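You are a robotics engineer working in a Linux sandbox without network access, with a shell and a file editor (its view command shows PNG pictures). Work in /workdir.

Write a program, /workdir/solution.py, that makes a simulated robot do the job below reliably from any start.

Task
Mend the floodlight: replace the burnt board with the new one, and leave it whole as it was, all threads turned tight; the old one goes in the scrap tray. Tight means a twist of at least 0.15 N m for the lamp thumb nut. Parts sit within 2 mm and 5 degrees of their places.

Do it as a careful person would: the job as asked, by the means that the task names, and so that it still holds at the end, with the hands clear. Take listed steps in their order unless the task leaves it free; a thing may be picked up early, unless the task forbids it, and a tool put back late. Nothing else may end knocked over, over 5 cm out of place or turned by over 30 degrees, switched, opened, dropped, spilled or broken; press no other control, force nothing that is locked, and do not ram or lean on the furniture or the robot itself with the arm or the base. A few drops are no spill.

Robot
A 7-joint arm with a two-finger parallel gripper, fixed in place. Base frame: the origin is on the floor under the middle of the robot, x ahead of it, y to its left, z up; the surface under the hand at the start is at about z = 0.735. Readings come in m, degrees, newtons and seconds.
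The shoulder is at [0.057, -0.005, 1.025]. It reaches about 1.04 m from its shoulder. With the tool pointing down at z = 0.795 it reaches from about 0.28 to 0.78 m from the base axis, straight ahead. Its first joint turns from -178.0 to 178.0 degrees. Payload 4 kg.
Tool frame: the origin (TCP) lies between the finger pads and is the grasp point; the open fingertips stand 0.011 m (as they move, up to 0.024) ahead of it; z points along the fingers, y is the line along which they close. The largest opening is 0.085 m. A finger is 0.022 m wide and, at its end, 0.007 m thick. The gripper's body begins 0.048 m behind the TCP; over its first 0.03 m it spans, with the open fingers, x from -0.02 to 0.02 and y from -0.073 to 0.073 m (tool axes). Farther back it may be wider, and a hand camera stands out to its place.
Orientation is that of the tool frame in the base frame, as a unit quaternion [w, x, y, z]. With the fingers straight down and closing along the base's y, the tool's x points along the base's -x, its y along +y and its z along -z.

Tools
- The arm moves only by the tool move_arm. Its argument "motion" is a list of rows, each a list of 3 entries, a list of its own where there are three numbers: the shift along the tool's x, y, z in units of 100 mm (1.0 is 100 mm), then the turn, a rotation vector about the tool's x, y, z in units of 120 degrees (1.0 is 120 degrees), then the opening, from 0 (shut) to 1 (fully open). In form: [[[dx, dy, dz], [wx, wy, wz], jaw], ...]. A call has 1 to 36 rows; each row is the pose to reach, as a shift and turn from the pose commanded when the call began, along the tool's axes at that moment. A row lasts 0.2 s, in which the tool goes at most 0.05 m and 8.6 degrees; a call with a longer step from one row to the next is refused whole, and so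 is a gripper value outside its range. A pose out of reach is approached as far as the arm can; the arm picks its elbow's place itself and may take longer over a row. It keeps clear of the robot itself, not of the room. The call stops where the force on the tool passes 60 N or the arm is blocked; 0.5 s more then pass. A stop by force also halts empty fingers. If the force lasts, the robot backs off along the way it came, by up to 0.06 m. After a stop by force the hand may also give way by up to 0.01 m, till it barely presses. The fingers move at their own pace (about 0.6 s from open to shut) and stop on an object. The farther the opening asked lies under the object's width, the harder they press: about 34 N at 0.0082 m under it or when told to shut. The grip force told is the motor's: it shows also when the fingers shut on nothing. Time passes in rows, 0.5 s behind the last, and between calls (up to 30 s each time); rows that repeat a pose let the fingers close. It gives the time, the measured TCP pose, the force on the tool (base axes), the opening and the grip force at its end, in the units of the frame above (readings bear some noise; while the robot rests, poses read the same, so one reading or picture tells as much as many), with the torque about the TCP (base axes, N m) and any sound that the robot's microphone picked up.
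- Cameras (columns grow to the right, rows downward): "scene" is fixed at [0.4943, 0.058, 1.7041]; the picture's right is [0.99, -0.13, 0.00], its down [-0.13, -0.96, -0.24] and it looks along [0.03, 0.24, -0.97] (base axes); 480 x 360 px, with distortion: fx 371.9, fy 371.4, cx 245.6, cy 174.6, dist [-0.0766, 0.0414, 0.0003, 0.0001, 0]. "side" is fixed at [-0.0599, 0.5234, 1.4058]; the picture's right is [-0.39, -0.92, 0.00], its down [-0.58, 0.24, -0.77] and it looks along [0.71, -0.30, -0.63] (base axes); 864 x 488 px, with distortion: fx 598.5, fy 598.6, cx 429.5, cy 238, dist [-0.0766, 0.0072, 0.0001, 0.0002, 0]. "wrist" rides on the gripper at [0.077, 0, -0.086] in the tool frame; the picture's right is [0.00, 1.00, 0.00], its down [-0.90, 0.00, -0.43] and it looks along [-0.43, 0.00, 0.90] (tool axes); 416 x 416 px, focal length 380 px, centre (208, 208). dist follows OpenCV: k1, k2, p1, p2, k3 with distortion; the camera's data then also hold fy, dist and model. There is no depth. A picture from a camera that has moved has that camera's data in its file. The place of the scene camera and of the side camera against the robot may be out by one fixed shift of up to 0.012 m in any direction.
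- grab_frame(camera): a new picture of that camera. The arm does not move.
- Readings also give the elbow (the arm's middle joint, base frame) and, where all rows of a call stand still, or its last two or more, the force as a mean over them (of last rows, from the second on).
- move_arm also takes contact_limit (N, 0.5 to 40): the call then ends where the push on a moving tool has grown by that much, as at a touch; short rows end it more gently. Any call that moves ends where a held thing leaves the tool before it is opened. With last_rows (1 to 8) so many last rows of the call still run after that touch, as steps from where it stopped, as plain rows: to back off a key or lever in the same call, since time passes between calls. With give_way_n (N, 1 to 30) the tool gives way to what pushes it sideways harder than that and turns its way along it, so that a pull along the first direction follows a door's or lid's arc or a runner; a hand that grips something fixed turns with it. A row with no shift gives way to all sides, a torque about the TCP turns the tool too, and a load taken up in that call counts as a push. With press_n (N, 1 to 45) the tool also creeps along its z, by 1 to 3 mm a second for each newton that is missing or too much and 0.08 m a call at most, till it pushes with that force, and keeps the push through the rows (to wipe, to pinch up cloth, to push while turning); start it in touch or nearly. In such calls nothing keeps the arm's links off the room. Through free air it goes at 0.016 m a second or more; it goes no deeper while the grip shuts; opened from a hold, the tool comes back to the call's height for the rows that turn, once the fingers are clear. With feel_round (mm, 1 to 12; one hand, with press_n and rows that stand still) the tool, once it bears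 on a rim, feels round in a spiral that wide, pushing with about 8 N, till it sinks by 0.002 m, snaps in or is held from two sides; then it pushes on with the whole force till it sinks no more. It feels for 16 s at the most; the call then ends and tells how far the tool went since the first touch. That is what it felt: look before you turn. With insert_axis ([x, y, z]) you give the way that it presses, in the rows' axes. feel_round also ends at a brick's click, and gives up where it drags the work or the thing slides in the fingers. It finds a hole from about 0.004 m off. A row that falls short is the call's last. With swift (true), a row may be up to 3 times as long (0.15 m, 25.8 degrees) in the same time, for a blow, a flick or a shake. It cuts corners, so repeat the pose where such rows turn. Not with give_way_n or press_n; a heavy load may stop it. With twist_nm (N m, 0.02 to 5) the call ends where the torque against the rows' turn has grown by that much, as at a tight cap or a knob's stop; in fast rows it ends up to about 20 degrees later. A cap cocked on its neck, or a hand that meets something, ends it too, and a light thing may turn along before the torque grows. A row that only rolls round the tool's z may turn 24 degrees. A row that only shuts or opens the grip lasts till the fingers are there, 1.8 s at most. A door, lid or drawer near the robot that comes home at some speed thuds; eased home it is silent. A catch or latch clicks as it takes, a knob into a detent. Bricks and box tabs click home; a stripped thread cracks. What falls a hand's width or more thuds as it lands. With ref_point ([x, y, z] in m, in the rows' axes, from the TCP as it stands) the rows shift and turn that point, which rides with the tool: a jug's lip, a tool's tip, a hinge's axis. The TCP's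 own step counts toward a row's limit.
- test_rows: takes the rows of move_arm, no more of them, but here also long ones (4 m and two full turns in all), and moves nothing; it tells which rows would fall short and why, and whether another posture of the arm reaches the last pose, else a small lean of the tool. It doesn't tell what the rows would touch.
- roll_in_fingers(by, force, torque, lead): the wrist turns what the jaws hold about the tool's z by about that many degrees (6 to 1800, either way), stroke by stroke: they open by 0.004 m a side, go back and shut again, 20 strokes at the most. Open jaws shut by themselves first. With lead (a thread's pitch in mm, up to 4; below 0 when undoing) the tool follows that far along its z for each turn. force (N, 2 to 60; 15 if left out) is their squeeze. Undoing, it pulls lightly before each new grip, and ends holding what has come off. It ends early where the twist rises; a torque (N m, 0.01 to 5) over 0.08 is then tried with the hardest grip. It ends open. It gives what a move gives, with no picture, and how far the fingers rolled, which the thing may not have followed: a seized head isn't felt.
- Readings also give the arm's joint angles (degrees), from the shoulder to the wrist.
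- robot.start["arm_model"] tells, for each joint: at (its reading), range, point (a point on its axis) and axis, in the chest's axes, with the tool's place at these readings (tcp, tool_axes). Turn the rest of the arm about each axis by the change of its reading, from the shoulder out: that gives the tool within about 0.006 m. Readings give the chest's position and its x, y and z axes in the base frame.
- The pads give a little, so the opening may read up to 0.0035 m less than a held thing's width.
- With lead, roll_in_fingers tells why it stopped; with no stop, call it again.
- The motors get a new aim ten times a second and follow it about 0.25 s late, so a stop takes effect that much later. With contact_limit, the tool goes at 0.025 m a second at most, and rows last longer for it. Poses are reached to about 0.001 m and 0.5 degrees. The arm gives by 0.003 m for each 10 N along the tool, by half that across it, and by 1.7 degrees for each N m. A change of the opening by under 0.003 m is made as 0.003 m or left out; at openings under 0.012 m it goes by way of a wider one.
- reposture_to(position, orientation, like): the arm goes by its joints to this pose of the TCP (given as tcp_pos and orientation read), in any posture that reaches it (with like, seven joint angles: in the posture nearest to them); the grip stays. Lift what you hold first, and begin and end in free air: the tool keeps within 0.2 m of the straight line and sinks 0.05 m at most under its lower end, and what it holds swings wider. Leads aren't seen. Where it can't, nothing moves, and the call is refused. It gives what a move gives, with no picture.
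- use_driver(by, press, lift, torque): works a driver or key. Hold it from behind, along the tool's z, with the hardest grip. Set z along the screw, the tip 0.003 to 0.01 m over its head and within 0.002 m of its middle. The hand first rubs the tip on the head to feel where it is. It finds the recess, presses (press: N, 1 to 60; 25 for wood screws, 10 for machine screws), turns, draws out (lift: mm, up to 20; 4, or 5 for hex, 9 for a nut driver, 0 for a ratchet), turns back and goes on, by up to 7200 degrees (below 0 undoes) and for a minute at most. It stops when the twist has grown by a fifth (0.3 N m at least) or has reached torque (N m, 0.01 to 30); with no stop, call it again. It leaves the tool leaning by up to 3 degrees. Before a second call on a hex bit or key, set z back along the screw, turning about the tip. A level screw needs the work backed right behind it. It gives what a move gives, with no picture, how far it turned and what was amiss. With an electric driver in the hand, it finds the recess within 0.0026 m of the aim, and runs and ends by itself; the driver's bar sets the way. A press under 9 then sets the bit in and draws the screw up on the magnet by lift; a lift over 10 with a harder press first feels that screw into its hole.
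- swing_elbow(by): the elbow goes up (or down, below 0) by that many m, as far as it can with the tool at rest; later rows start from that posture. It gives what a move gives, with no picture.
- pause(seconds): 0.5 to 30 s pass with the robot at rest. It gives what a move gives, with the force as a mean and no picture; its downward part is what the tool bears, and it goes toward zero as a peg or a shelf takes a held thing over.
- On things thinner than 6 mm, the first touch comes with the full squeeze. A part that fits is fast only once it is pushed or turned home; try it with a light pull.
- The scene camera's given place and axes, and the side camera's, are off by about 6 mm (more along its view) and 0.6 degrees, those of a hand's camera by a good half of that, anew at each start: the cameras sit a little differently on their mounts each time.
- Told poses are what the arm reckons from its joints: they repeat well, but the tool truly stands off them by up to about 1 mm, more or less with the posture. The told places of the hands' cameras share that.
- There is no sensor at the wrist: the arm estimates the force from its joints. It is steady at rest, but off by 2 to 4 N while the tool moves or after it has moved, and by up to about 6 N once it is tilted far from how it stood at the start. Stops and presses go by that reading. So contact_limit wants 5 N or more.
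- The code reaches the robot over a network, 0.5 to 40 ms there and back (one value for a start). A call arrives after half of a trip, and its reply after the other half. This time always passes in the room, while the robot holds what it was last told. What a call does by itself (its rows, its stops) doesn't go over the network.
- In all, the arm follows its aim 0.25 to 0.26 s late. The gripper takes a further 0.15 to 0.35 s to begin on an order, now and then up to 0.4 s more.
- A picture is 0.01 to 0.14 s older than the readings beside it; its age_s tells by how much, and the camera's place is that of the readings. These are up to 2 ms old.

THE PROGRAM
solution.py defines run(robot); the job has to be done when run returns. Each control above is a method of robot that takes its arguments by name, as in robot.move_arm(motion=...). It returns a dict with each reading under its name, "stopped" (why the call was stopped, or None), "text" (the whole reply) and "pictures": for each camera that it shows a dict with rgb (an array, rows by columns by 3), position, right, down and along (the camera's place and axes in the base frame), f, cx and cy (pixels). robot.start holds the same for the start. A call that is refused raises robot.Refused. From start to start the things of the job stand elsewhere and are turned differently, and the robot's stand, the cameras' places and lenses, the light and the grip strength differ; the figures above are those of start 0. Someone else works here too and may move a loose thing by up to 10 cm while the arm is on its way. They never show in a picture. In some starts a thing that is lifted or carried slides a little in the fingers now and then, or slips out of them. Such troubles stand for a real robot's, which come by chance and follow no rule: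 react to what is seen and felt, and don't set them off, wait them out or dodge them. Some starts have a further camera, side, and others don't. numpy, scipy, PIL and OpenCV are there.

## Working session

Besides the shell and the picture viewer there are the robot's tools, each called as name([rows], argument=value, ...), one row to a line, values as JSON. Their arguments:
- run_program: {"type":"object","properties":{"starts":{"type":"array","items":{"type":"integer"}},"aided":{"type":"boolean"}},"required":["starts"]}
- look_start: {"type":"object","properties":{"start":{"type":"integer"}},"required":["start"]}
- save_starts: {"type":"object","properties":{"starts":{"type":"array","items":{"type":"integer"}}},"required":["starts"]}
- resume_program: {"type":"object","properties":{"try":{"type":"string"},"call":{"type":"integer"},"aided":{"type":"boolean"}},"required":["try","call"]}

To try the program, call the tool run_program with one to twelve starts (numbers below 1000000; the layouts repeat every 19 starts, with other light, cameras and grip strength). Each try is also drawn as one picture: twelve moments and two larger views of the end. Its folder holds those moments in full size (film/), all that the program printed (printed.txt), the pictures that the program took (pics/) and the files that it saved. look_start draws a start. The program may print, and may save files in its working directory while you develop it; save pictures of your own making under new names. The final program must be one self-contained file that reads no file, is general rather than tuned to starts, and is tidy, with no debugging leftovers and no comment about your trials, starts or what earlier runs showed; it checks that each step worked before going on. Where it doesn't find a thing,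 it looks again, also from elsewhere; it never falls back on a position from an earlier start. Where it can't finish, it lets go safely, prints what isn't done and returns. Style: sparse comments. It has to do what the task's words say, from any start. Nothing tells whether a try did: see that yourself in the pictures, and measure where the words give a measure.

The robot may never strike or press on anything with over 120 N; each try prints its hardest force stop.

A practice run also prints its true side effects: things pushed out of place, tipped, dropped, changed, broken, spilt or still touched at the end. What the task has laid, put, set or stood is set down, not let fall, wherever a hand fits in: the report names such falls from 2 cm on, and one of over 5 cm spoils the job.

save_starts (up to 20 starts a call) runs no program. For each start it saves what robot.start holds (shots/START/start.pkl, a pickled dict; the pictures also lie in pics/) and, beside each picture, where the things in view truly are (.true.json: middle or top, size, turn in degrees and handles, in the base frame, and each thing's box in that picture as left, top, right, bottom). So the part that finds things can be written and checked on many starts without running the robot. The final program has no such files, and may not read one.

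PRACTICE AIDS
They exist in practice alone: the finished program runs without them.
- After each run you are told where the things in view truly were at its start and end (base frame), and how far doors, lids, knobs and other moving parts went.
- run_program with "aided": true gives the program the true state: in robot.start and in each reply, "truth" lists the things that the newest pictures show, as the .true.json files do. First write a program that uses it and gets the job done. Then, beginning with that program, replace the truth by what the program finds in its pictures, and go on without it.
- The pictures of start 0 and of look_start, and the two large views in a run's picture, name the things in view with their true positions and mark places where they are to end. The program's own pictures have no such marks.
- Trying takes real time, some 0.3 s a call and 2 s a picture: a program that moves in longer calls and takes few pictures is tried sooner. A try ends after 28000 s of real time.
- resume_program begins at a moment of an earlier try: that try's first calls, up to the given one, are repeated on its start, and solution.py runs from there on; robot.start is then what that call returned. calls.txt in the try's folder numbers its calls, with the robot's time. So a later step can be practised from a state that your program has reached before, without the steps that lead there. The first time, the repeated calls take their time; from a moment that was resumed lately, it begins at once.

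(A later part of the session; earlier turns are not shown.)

```bash
cd /workdir; ls; wc -l src/*; cat src/1_geometry.py src/2_vision.py
```

```text
__pycache__
build.py
c.sh
cal007.pkl
corr004.pkl
dev
ed.py
k.sh
lm.py
mont.py
odd.py
pics
runs
shots
solution.py
src
src_009
src_013
start0
stats.py
summ.py
t1.py
t10.py
t11.py
t12.py
t13.py
t14.py
t15.py
t16.py
t17.py
t18.py
t19.py
t2.py
t20.py
t21.py
t22.py
t23.py
t24.py
t25.py
t26.py
t27.py
t28.py
t3.py
t4.py
t5.py
t6.py
t7.py
t8.py
t9.py
v
vt.py
  215 src/1_geometry.py
  330 src/2_vision.py
  213 src/3_arm.py
  742 src/4_job.py
 1500 total
"""Replace the burnt board of a floodlight with the new one."""
from contextlib import suppress
from dataclasses import dataclass
from functools import partial
from itertools import chain, product

import cv2
import numpy as np
from numpy.linalg import norm
from scipy.spatial.transform import Rotation

MM = 0.001
UP = np.array([0.0, 0.0, 1.0])
TABLE_ABOUT = 0.735

# Heights over the table.
FIN_TOP = 24 * MM
SINK_TOP = 38 * MM
FRAME_TOP = 80 * MM
STUD_TOP = 88 * MM
RACK_FLOOR = 4 * MM
RACK_TOP = 12 * MM
TRAY_FLOOR = 4 * MM
TRAVEL = 135 * MM
OVERVIEW = 250 * MM

STUD_OFFSET = 50 * MM
PITCH = 1 * MM


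class Trouble(Exception):
    """A step that can't be completed."""


# ---------------------------------------------------------------- geometry

class Pose:
    def __init__(self, p=(0, 0, 0), R=np.eye(3)):
        self.p = np.array(p, float)
        self.R = np.array(R, float)

    def __matmul__(self, other):
        return Pose(self.of(other.p), self.R @ other.R)

    def of(self, points):
        return np.asarray(points) @ self.R.T + self.p

    def inv(self):
        return Pose(-self.R.T @ self.p, self.R.T)

    def moved(self, shift):
        return Pose(self.p + shift, self.R)

    def at_height(self, z):
        return Pose([*self.p[:2], z], self.R)

    def nudged(self, d):
        """Shifted by d[:3] and turned by d[3:] in its own axes."""
        return self @ Pose(d[:3], Rotation.from_rotvec(d[3:6]).as_matrix())

    @property
    def yaw(self):
        return np.degrees(np.arctan2(self.R[1, 0], self.R[0, 0]))

    @property
    def tilt(self):
        return np.degrees(np.arccos(min(1.0, abs(self.R[2, 2]))))


def turn(axis, degrees):
    return Rotation.from_rotvec(np.asarray(axis, float) * degrees, degrees=True).as_matrix()


def level(p, yaw=0.0):
    return Pose(p, turn(UP, yaw))


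def wrap(degrees, period=360.0):
    return (degrees + period / 2) % period - period / 2


def unit(v):
    return v / np.maximum(norm(v, axis=-1, keepdims=True), 1e-12)


def gap_xy(a, b):
    return float(norm(a.p[:2] - b.p[:2]))


def box_corners(xs, ys, zs):
    return np.array([[x, y, z] for x in xs for y in ys for z in zs], float)


def fingertip(opening):
    """How far the fingertips stand ahead of the TCP."""
    return np.sqrt(0.05715 ** 2 - (opening / 2 - 0.006) ** 2) - 0.03285


# ---------------------------------------------------------------- the things
# Shapes are given in mm, from the middle of the top face, with x along the length.

MARK, RIM, FOOT = 0, 1, 2


def ring(x, y, r, z=0.0, role=MARK, step=2.0):
    a = np.linspace(0, 2 * np.pi, max(12, int(2 * np.pi * r / step)), endpoint=False)
    return [(x + r * c, y + r * s, z, c, s, role) for c, s in zip(np.cos(a), np.sin(a))]


def lines(half_x, y, z=0.0, role=MARK, step=2.0):
    xs = np.linspace(-half_x, half_x, int(2 * half_x / step) + 1)
    return [(x, s * y, z, 0, s, role) for s in (-1, 1) for x in xs]


def oblong(length, width, corner, z=0.0, role=MARK, step=2.0):
    ends = lines(width / 2 - corner, length / 2, z, role, step / 1.5)
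    return (lines(length / 2 - corner, width / 2, z, role, step)
            + [(y, x, z, ny, nx, role) for x, y, z, nx, ny, role in ends])


def slab(length, width, height, corner):
    return oblong(length, width, corner, 0, RIM) + oblong(length, width, corner, -height, FOOT)


def knob(x, z, collar=0.0):
    """A thumb nut's head and its hole, which ends in the collar if that is on top."""
    return (ring(x, 0, 12.35, z - collar, RIM, 1.3) + ring(x, 0, 12.35, z - collar - 9.5, FOOT, 1.3)
            + ring(x, 0, 3.1, z, MARK, 1.0))


def arcs(x, radius, angles):
    """The upper and the lower rim of a face of a thumb nut that stands on its edge."""
    return [(x, side * radius * np.sin(a), up * radius * np.cos(a) - 12.2, np.sign(x), 0, role)
            for up, role in ((1, RIM), (-1, FOOT)) for side in (-1, 1) for a in np.radians(angles)]


def spots(radius):
    return [e for x in (-28, 0, 28) for e in ring(x, 0, radius)]


def dots(xs, ys, z=0.0):
    return [(x, y, z) for x in xs for y in ys]


class Shape:
    """Edges and coloured places of a thing."""

    def __init__(self, name, size, edges, colours, bodies=(), glass=False):
        edges = np.array(edges, float)
        self.name = name
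        self.length, self.width, self.height = np.array(size) * MM
        self.points = edges[:, :3] * MM
        self.normals = np.column_stack([edges[:, 3:5], np.zeros(len(edges))])
        self.roles = edges[:, 5]
        self.colours = {k: np.array(v, float) * MM for k, v in colours.items()}
        self.bodies = [np.array(b, float) * MM for b in bodies]
        self.round = self.length == self.width
        self.glass = glass
        self.wall = 0.0 if self.length < 30 * MM or glass else -self.points[self.roles == FOOT, 2].min(initial=0.0)

    def corners(self, margin=0.0):
        x, y = self.length / 2 + margin, self.width / 2 + margin
        return box_corners((-x, x), (-y, y), (-self.height, 0))

    def covers(self, pose, points, margin=0.0):
        return (np.abs(pose.inv().of(points)[..., :2]) < [self.length / 2 + margin, self.width / 2 + margin]).all(-1)


def plate(name, width, height, corner, edges, colours):
    holes = ring(-50, 0, 3.8, step=1.2) + ring(50, 0, 3.8, step=1.2)
    return Shape(name, (116, width, height), slab(116, width, height, corner) + holes + edges, colours)


ALONG = range(-50, 51, 10)
WINDOW = oblong(84, 36, 1.5)
TRACKS = lines(38, 17.8, step=4) + lines(38, 20.2, step=4)
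NUT_FACE = [(8 * np.cos(a), 8 * np.sin(a), 0) for a in np.arange(12) * np.pi / 6]

FRAME = plate("front frame", 56, 8, 1.5, WINDOW, {"yellow": dots(ALONG, (-23, 23))})
PANE = Shape("cover pane", (116, 50, 6), slab(116, 50, 6, 4), {"green": dots(ALONG, (-19, -9, 9, 19))}, glass=True)
REFLECTOR = plate("reflector block", 54, 18, 4, spots(13), {"grey": dots(ALONG, (-20, 20))})
SPACER = plate("spacer plate", 48, 7, 4, spots(9), {"red": dots(ALONG, (-17, 17))})
NEW_BOARD = plate("new board", 52, 3, 4, spots(6.2) + TRACKS,
                  {"yellow": dots((-30, -26, -2, 2, 26, 30), (-2, 2)), "grey": dots(ALONG, (-12, 12))})
BURNT_BOARD = plate("burnt board", 52, 3, 4, spots(12.5),
                    {"wood": dots((-32, -24, -4, 4, 24, 32), (-15.5, 15.5)),
                     "grey": dots((-53, -47, 47, 53), (-14, 14))})
NUT = Shape("thumb nut", (24.4, 24.4, 14), knob(0, 0), {"dark": NUT_FACE})
NUT_OVER = Shape(NUT.name, (24.4, 24.4, 14), knob(0, 0, 4.5) + ring(0, 0, 7, step=1.3), {"dark": NUT_FACE})
NUT_ON_EDGE = Shape(NUT.name, (18.5, 24.4, 24.4),
                    arcs(-4.75, 12.2, range(3, 60, 6)) + arcs(4.75, 12.2, range(39, 60, 5))
                    + arcs(9.25, 7, range(5, 50, 10)) + lines(3.6, 12.75, -12.2, step=0.9),
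                    {"dark": dots((-2, 2), (-8, -4, 0, 4, 8), -8)})
HEAD_DEPTH = {NUT: 4.75 * MM, NUT_OVER: 9.25 * MM, NUT_ON_EDGE: 12.2 * MM}
RACK = Shape("parts rest", (290, 90, 12),
             lines(143, 27, step=5) + lines(143, 33, step=5)
             + oblong(290, 90, 2, -8, RIM, 5) + oblong(290, 90, 2, -12, FOOT, 5),
             {"wood": dots(range(-135, 136, 15), (-18, 0, 18), -8)})
TRAY = Shape("scrap tray", (170, 100, 24), oblong(170, 100, 9, 0, RIM, 4) + oblong(164, 94, 9, -24, FOOT, 4),
             {"red": dots((-70, -55, -40, -25, 25, 40, 55, 70), (-36, -18, 0, 18, 36), -10)})

SCREWS = [e for x in (-70, 70) for y in (-27, 27) for e in ring(x, y, 3.5, -74.2, step=1.2)]
STACK_BODY = [(-58, -28, -76), (58, 28, -8.5)]
NUT_BODIES = [[(x - 10.5, -10.5, 0.5), (x + 10.5, 10.5, 13.5)] for x in (-50, 50)]
LAMP = Shape("floodlight", (154, 72, 80),
             [e for e in slab(116, 56, 8, 1.5) + WINDOW if np.hypot(abs(e[0]) - 50, e[1]) > 14]
             + knob(-50, 14) + knob(50, 14) + SCREWS,
             {"yellow": dots(range(-30, 31, 10), (-23, 23)),
              "dark": [(x + dx, y, 14) for x, y, _ in NUT_FACE for dx in (-50, 50)]},
             [STACK_BODY] + NUT_BODIES)
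LAMP_FOOT = Shape("floodlight's foot", (154, 72, 80), SCREWS, {"dark": dots((-72, 72), (-12, 0, 12), -76)},
                  [STACK_BODY])



# ---------------------------------------------------------------- vision

class View:
    """A picture with the pose of its camera."""

    def __init__(self, picture, cast=None):
        self.told = Pose(picture["position"],
                         Rotation.from_matrix(np.column_stack(
                             [picture[k] for k in ("right", "down", "along")])).as_matrix())
        self.camera = self.told
        self.focal = np.array([picture["f"], picture.get("fy", picture["f"])])
        self.centre = np.array([picture["cx"], picture["cy"]]) - 0.5
        self.dist = np.array(picture.get("dist", np.zeros(5)), float)
        raw = np.asarray(picture["rgb"], np.float32)
        self.image = cv2.GaussianBlur(raw, (0, 0), 0.8)
        self.soft = cv2.GaussianBlur(raw, (0, 0), 1.3)
        self.clear = np.ones(raw.shape[:2], np.float32)
        pixels = self.soft[::3, ::3].reshape(-1, 3)
        plain = (np.ptp(pixels, axis=1) < 0.2 * pixels.mean(1)) & (pixels.mean(1) > 60)
        self.grey = np.median(pixels[plain] if plain.sum() > 200 else pixels, axis=0)
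        self.cast = self.grey / self.grey.mean() if cast is None else cast
        # What lies under the pane shows through it, but hardly changes its greenness.
        green = np.float32(self.image / self.cast @ [-0.87, 1.16, -0.29])
        self.green = np.dstack([np.maximum(green, 0.3 * green - 2)] * 3)
        self.noise, self.green_noise = (float(np.median(norm(np.diff(image, axis=1), axis=2))) + 0.3
                                        for image in (self.image, self.green))

    def project(self, points, camera=None):
        camera = camera or self.camera
        q = (points - camera.p) @ camera.R
        xy = q[..., :2] / np.maximum(q[..., 2:], 5 * MM)
        if self.dist.any():
            k1, k2, p1, p2, k3 = self.dist
            x, y = xy[..., 0], xy[..., 1]
            r2 = np.minimum(x * x + y * y, 1.5)
            k = 1 + r2 * (k1 + r2 * (k2 + r2 * k3))
            xy = np.stack([x * k + 2 * p1 * x * y + p2 * (r2 + 2 * x * x),
                           y * k + p1 * (r2 + 2 * y * y) + 2 * p2 * x * y], -1)
        return xy * self.focal + self.centre

    def footprint(self, z):
        """Where the rays along the picture's border meet the plane at height z."""
        h, w = self.clear.shape
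        uv = np.array([(u, v) for u in (0, w / 2, w) for v in (0, h / 2, h)])
        rays = np.column_stack([(uv - self.centre) / self.focal, np.ones(len(uv))]) @ self.camera.R.T
        return self.camera.p + rays * ((z - self.camera.p[2]) / np.minimum(rays[:, 2], -0.05))[:, None]

    def on_ray(self, point, z):
        """The point at height z that the picture shows in the same place."""
        return point + (self.camera.p - point) * (z - point[2]) / (self.camera.p[2] - point[2])

    def hide(self, points, margin=3):
        hull = cv2.convexHull(np.round(self.project(points)).astype(np.int32))
        cv2.fillConvexPoly(self.clear, hull, 0)
        cv2.polylines(self.clear, [hull], True, 0, 2 * margin)

    def shows(self, uv):
        return sample(self.clear, uv, cv2.BORDER_CONSTANT) > 0.99

    def is_colour(self, rgb, name):
        r, g, b = np.moveaxis(rgb / self.cast + 1.0, -1, 0)
        light = (r + g + b) / 3 / self.grey.mean()
        if name == "yellow":
            return (b < 0.62 * g) & (g > 0.66 * r) & (g < 1.02 * r)
        if name == "red":
            return (g < 0.64 * r) & (b < 0.66 * r)
        if name == "wood":
            return (b > 0.45 * g) & (b < 0.88 * g) & (g > 0.66 * r) & (g < 0.93 * r)
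        if name == "green":
            return (g > 1.035 * r) & (g > 0.512 * (r + b)) & (g < 1.4 * r) & (light > 0.4)
        plain = (np.abs(r - g) < 0.13 * g + 3) & (np.abs(b - g) < 0.13 * g + 3)
        if name == "dark":
            return plain & (light < 0.68)
        return plain & (light > 0.45)


def sample(image, uv, border=cv2.BORDER_REPLICATE):
    grid = np.ascontiguousarray(uv.reshape(len(uv), -1, 2), np.float32)
    out = cv2.remap(image, grid, None, cv2.INTER_LINEAR, borderMode=border)
    return out.reshape(uv.shape[:-1] + image.shape[2:])


def behind(points, eye, body):
    """Which points the box `body` hides from the eye."""
    ray = eye - points
    ray = np.where(np.abs(ray) < 1e-9, 1e-9, ray)
    a, b = (body[0] - points) / ray, (body[1] - points) / ray
    enter, leave = np.minimum(a, b).max(1), np.maximum(a, b).min(1)
    return (enter < leave) & (enter > 0)


@dataclass
class Edges:
    points: np.ndarray
    normals: np.ndarray
    seen_at: np.ndarray
    offsets: np.ndarray
    weights: np.ndarray
    share_in_view: float


def measure_edges(view, shape, pose, reach):
    """Look across each expected edge, up to `reach` pixels, for the true one."""
    eye = pose.inv().of(view.camera.p)
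    sight = unit(eye - shape.points)
    facing = (sight * shape.normals).sum(1)
    wall_pixels = facing * shape.wall * view.focal[0] / norm(eye)
    use = np.where(shape.roles == RIM, (facing <= 0) | (wall_pixels > 6), (shape.roles == MARK) | (facing > 0))
    for body in shape.bodies:
        own = ((shape.points > body[0] - 2.5 * MM) & (shape.points < body[1] + 2.5 * MM)).all(1)
        use &= own | ~behind(shape.points, eye, body)
    points, normals = shape.points[use], shape.normals[use]
    uv = view.project(pose.of(points))
    along = unit(view.project(pose.of(points + np.cross(UP, normals) * 0.1 * MM)) - uv)
    across = along[:, ::-1] * [1, -1]
    shown = view.shows(uv + 2 * across) & view.shows(uv - 2 * across)
    if not shown.any():
        return Edges(points[shown], uv[shown], uv[shown], np.zeros(0), np.zeros(0), 0.0)
    points, uv, along, across = points[shown], uv[shown], along[shown], across[shown]
    steps = np.arange(-reach - 1, reach + 1.01, 0.5)
    line = uv[:, None] + steps[:, None] * across[:, None]
    image, noise = (view.green, view.green_noise) if shape.glass else (view.image, view.noise)
    profile = sum(sample(image, line + k * along[:, None]) for k in (-1.5, 0, 1.5)) / 3
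    slope = norm(profile[:, 2:] - profile[:, :-2], axis=2)
    left, mid, right = slope[:, :-2], slope[:, 1:-1], slope[:, 2:]
    steps = steps[2:-2]
    strength = mid ** 2 / (mid ** 2 + (2.0 * noise) ** 2)
    merit = ((mid >= left) & (mid >= right)) * strength * mid ** 0.35 * np.exp(-(steps / reach) ** 2)
    i = np.arange(len(points)), merit.argmax(1)
    offsets = steps[i[1]] + 0.25 * (left[i] - right[i]) / np.minimum(left[i] - 2 * mid[i] + right[i], -1e-6)
    offsets = np.clip(offsets, -reach, reach)
    weights = np.where(merit[i] > 0, strength[i], 0.0)
    return Edges(points, across, uv + offsets[:, None] * across, offsets, weights, float(shown.mean()))


def solve(misses, weights, spread, start, scale):
    """Robust least squares; `spread` tells how far each unknown may stray from zero."""
    x = start.copy()
    for _ in range(3):
        r = misses(x)
        jac = np.column_stack([(misses(x + 1e-5 * e) - r) / 1e-5 for e in np.eye(len(x))])
        w = weights / (1 + (r / scale) ** 2) ** 2 / 4.0
        x = x - np.linalg.solve(jac.T @ (jac * w[:, None]) + np.diag(spread ** -2.0),
                                jac.T @ (w * r) + x / spread ** 2)
    return x


def edge_misses(view, edges, pose, camera=None):
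    return ((view.project(pose.of(edges.points), camera) - edges.seen_at) * edges.normals).sum(1)


def freedom(xy=20.0, z=0.01, tilt=0.001, yaw=10.0):
    return np.array([xy * MM, xy * MM, z * MM, *np.radians([tilt, tilt, yaw])])


LOOSE = freedom(z=10, tilt=6)


@dataclass
class Sighting:
    shape: Shape
    pose: Pose
    edges: float
    colour: float
    share_in_view: float

    @property
    def merit(self):
        return self.edges * self.colour * min(1.0, self.share_in_view / 0.7)

    def good(self, edges=0.55, share=0.55):
        return self.edges > edges and self.colour > (0.4 if self.edges > 0.88 else 0.6) and self.share_in_view > share


def best_first(sightings):
    return sorted(sightings, key=lambda s: -s.merit)


def judge(view, shape, pose):
    edges = measure_edges(view, shape, pose, 3)
    if len(edges.points) < 10:
        return Sighting(shape, pose, 0.0, 0.0, 0.0)
    shares = []
    for name, places in shape.colours.items():
        uv = view.project(pose.of(places))
        shown = view.shows(uv)
        shares.append(view.is_colour(sample(view.soft, uv), name)[shown].mean() if shown.any() else 0.0)
    hits = (np.abs(edges.offsets) < 1.1) & (edges.weights > 0.5)
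    return Sighting(shape, pose, float(hits.mean()), float(min(shares)), edges.share_in_view)


def fit(view, shape, pose, spread, reaches=(7, 5, 3, 2)):
    """Bring the shape's edges onto those of the picture."""
    d = np.zeros(6)
    for reach in reaches:
        edges = measure_edges(view, shape, pose.nudged(d), reach)
        if len(edges.points) < 10:
            break
        d = solve(lambda x: edge_misses(view, edges, pose.nudged(x)), edges.weights, spread, d, reach / 2)
    return judge(view, shape, pose.nudged(d))


def fit_leaning(view, seen):
    """A clearly better sighting of a plate that doesn't lie level, or else the given one."""
    best = seen
    for _ in range(3):
        if best.edges > 0.9:
            break
        starts = [best.pose.nudged([0, 0, 0, *np.radians([roll, pitch, 0])])
                  for roll, pitch in ((0, 0), (0, -14), (0, 14), (-14, 0), (14, 0))]
        best = max([best] + [fit(view, seen.shape, start, freedom(z=15, tilt=12), (24, 16, 11, 7, 5, 3, 2))
                             for start in starts], key=lambda s: s.merit)
    return best if best.good(max(0.85, seen.edges + 0.12), 0.72) else seen


def fit_posture(view, seen, floor):
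    """A nut that is roughly where it was seen: upright, upside down or on its edge."""
    head = seen.pose.of([0, 0, -HEAD_DEPTH[seen.shape]])
    over = fit(view, NUT_OVER, level(head + UP * HEAD_DEPTH[NUT_OVER]), freedom(z=10))
    if over.good(0.68):
        return over
    upright = seen if seen.shape is NUT else fit(view, NUT, level(head + UP * HEAD_DEPTH[NUT]), LOOSE)
    if upright.good(0.8):
        return upright
    top = view.on_ray(head, floor + 12.2 * MM) + UP * 12.2 * MM
    on_edge = [fit(view, NUT_ON_EDGE, level(top, yaw), freedom(), (9, 7, 5, 3, 2)) for yaw in range(0, 360, 20)]
    return best_first([upright] + [s for s in on_edge if s.good(0.75)])[0]


class TopView:
    """A picture redrawn from above, true to scale on the plane at height z."""

    def __init__(self, view, z, cell, low, high):
        self.z, self.cell, self.low = z, cell, np.asarray(low)
        x, y = np.meshgrid(np.arange(low[0], high[0], cell), np.arange(low[1], high[1], cell))
        uv = view.project(np.stack([x, y, np.full_like(x, z)], -1))
        fine = view.focal[0] * cell / (view.camera.p[2] - z)
        self.image = sample(cv2.GaussianBlur(view.image, (0, 0), max(0.1, 0.35 * fine)), uv)
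        self.shown = view.shows(uv)

    def directions(self):
        """Edge directions as doubled angles; their length is near 1 on a clear edge."""
        gx, gy = (cv2.Sobel(self.image, cv2.CV_32F, *d) for d in ((1, 0), (0, 1)))
        xx, yy, xy = (gx * gx).sum(2), (gy * gy).sum(2), (gx * gy).sum(2)
        total = xx + yy + 8 * np.median((xx + yy)[self.shown]) + 100
        inner = cv2.erode(self.shown.astype(np.uint8), np.ones((3, 3), np.uint8))
        return [cv2.GaussianBlur((inner * c / total).astype(np.float32), (0, 0), 0.8)
                for c in (xx - yy, 2 * xy)]


def correlate(field, cells, weights):
    reach = int(np.abs(cells).max()) + 1
    kernel = np.zeros((2 * reach + 1,) * 2, np.float32)
    index = np.round(cells).astype(int) + reach
    np.add.at(kernel, (index[:, 1], index[:, 0]), weights / len(cells))
    return cv2.filter2D(field, -1, kernel, borderType=cv2.BORDER_CONSTANT)


def candidates(view, shape, z, near=None, radius=1.0, yaw=None, count=4):
    """The likeliest level poses of a shape whose top is at height z."""
    seen = view.footprint(z)[:, :2]
    middle = np.zeros(2) if near is None else near[:2]
    radius += shape.length / 2
    low, high = np.maximum(seen.min(0), middle - radius), np.minimum(seen.max(0), middle + radius)
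    cell = max(min(shape.length / 70, 3 * MM), 0.8 * MM, 0.8 * (view.camera.p[2] - z) / view.focal[0])
    if (high - low < 20 * cell).any():
        return []
    top = TopView(view, z, cell, low, high)
    if top.shown.sum() < 100:
        return []
    cos2, sin2 = top.directions()
    paint = {k: (view.is_colour(top.image, k) & top.shown).astype(np.float32) for k in shape.colours}
    upper = (shape.roles != FOOT) & (shape.points[:, 2] > -15 * MM)
    step = np.degrees(3.5 * cell / shape.length)
    yaws = [0.0] if shape.round else np.arange(0, 180, step) if yaw is None else yaw + np.arange(-9, 10, step)
    best, best_yaw = np.zeros_like(cos2), np.zeros_like(cos2)
    for a in yaws:
        R = turn(UP, a)
        cells = (shape.points[upper] @ R.T)[:, :2] / cell
        nx, ny, _ = (shape.normals[upper] @ R.T).T
        score = correlate(cos2, cells, nx * nx - ny * ny) + correlate(sin2, cells, 2 * nx * ny)
        colour = sum(correlate(paint[k], (places @ R.T)[:, :2] / cell, 1.0) for k, places in shape.colours.items())
        score = np.maximum(score, 0) * (0.15 + colour / len(paint))
        best_yaw[score > best] = a
        best = np.maximum(best, score)
    poses = []
    while len(poses) < count and best.max() > 0.06:
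        row, col = np.unravel_index(best.argmax(), best.shape)
        poses.append(level([low[0] + col * cell, low[1] + row * cell, z], float(best_yaw[row, col])))
        cv2.circle(best, (int(col), int(row)), int(shape.width / 5 / cell) + 1, 0, -1)
    return poses


def detect(view, shape, heights, spread, **where):
    """Fitted sightings of a shape, the best one first."""
    return best_first(fit(view, shape, pose, spread) for z in heights for pose in candidates(view, shape, z, **where))


def hide_fingers(view, tool, opening, margin):
    half, tip = opening / 2, fingertip(opening)
    for side in (-1, 1):
        for x, ys, zs in ((11, (0, 7.5), (0, -39)), (13.5, (2, 14), (-4, -45)), (19, (2, 38), (-27, -50))):
            corners = box_corners((-x * MM, x * MM), side * (half + np.array(ys) * MM), tip + np.array(zs) * MM)
            view.hide(tool.of(corners), margin)


def calibrate(views, lamp):
    """The hand camera's mount error, the lamp's pose and the misfit in pixels, from views of the whole lamp."""
    spread = np.concatenate([freedom(), [6 * MM] * 3, np.radians([0.8] * 3)])
    x, sets = np.zeros(12), []
    for view in views:
        view.camera = view.told
        for seen in detect(view, LAMP, [lamp.p[2]], freedom(z=8, tilt=0.6), near=lamp.p, radius=0.03, yaw=lamp.yaw)[:1]:
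            if seen.edges > 0.6:
                sets.append((view, measure_edges(view, LAMP, seen.pose, 2)))
    if len(sets) < 4:
        raise Trouble("the floodlight doesn't show clearly enough")

    def misses(x):
        return np.concatenate([edge_misses(v, e, lamp.nudged(x[:6]), v.told.nudged(x[6:])) for v, e in sets])

    for scales in ((100, 10, 2), (2, 1.2), (1.2,)):
        for scale in scales:
            x = solve(misses, np.concatenate([e.weights for _, e in sets]), spread, x, scale)
        for view in views:
            view.camera = view.told.nudged(x[6:])
        sets = [(view, measure_edges(view, LAMP, lamp.nudged(x[:6]), 3)) for view in views]
    return x[6:], lamp.nudged(x[:6]), float(np.median(np.abs(misses(x))))
```

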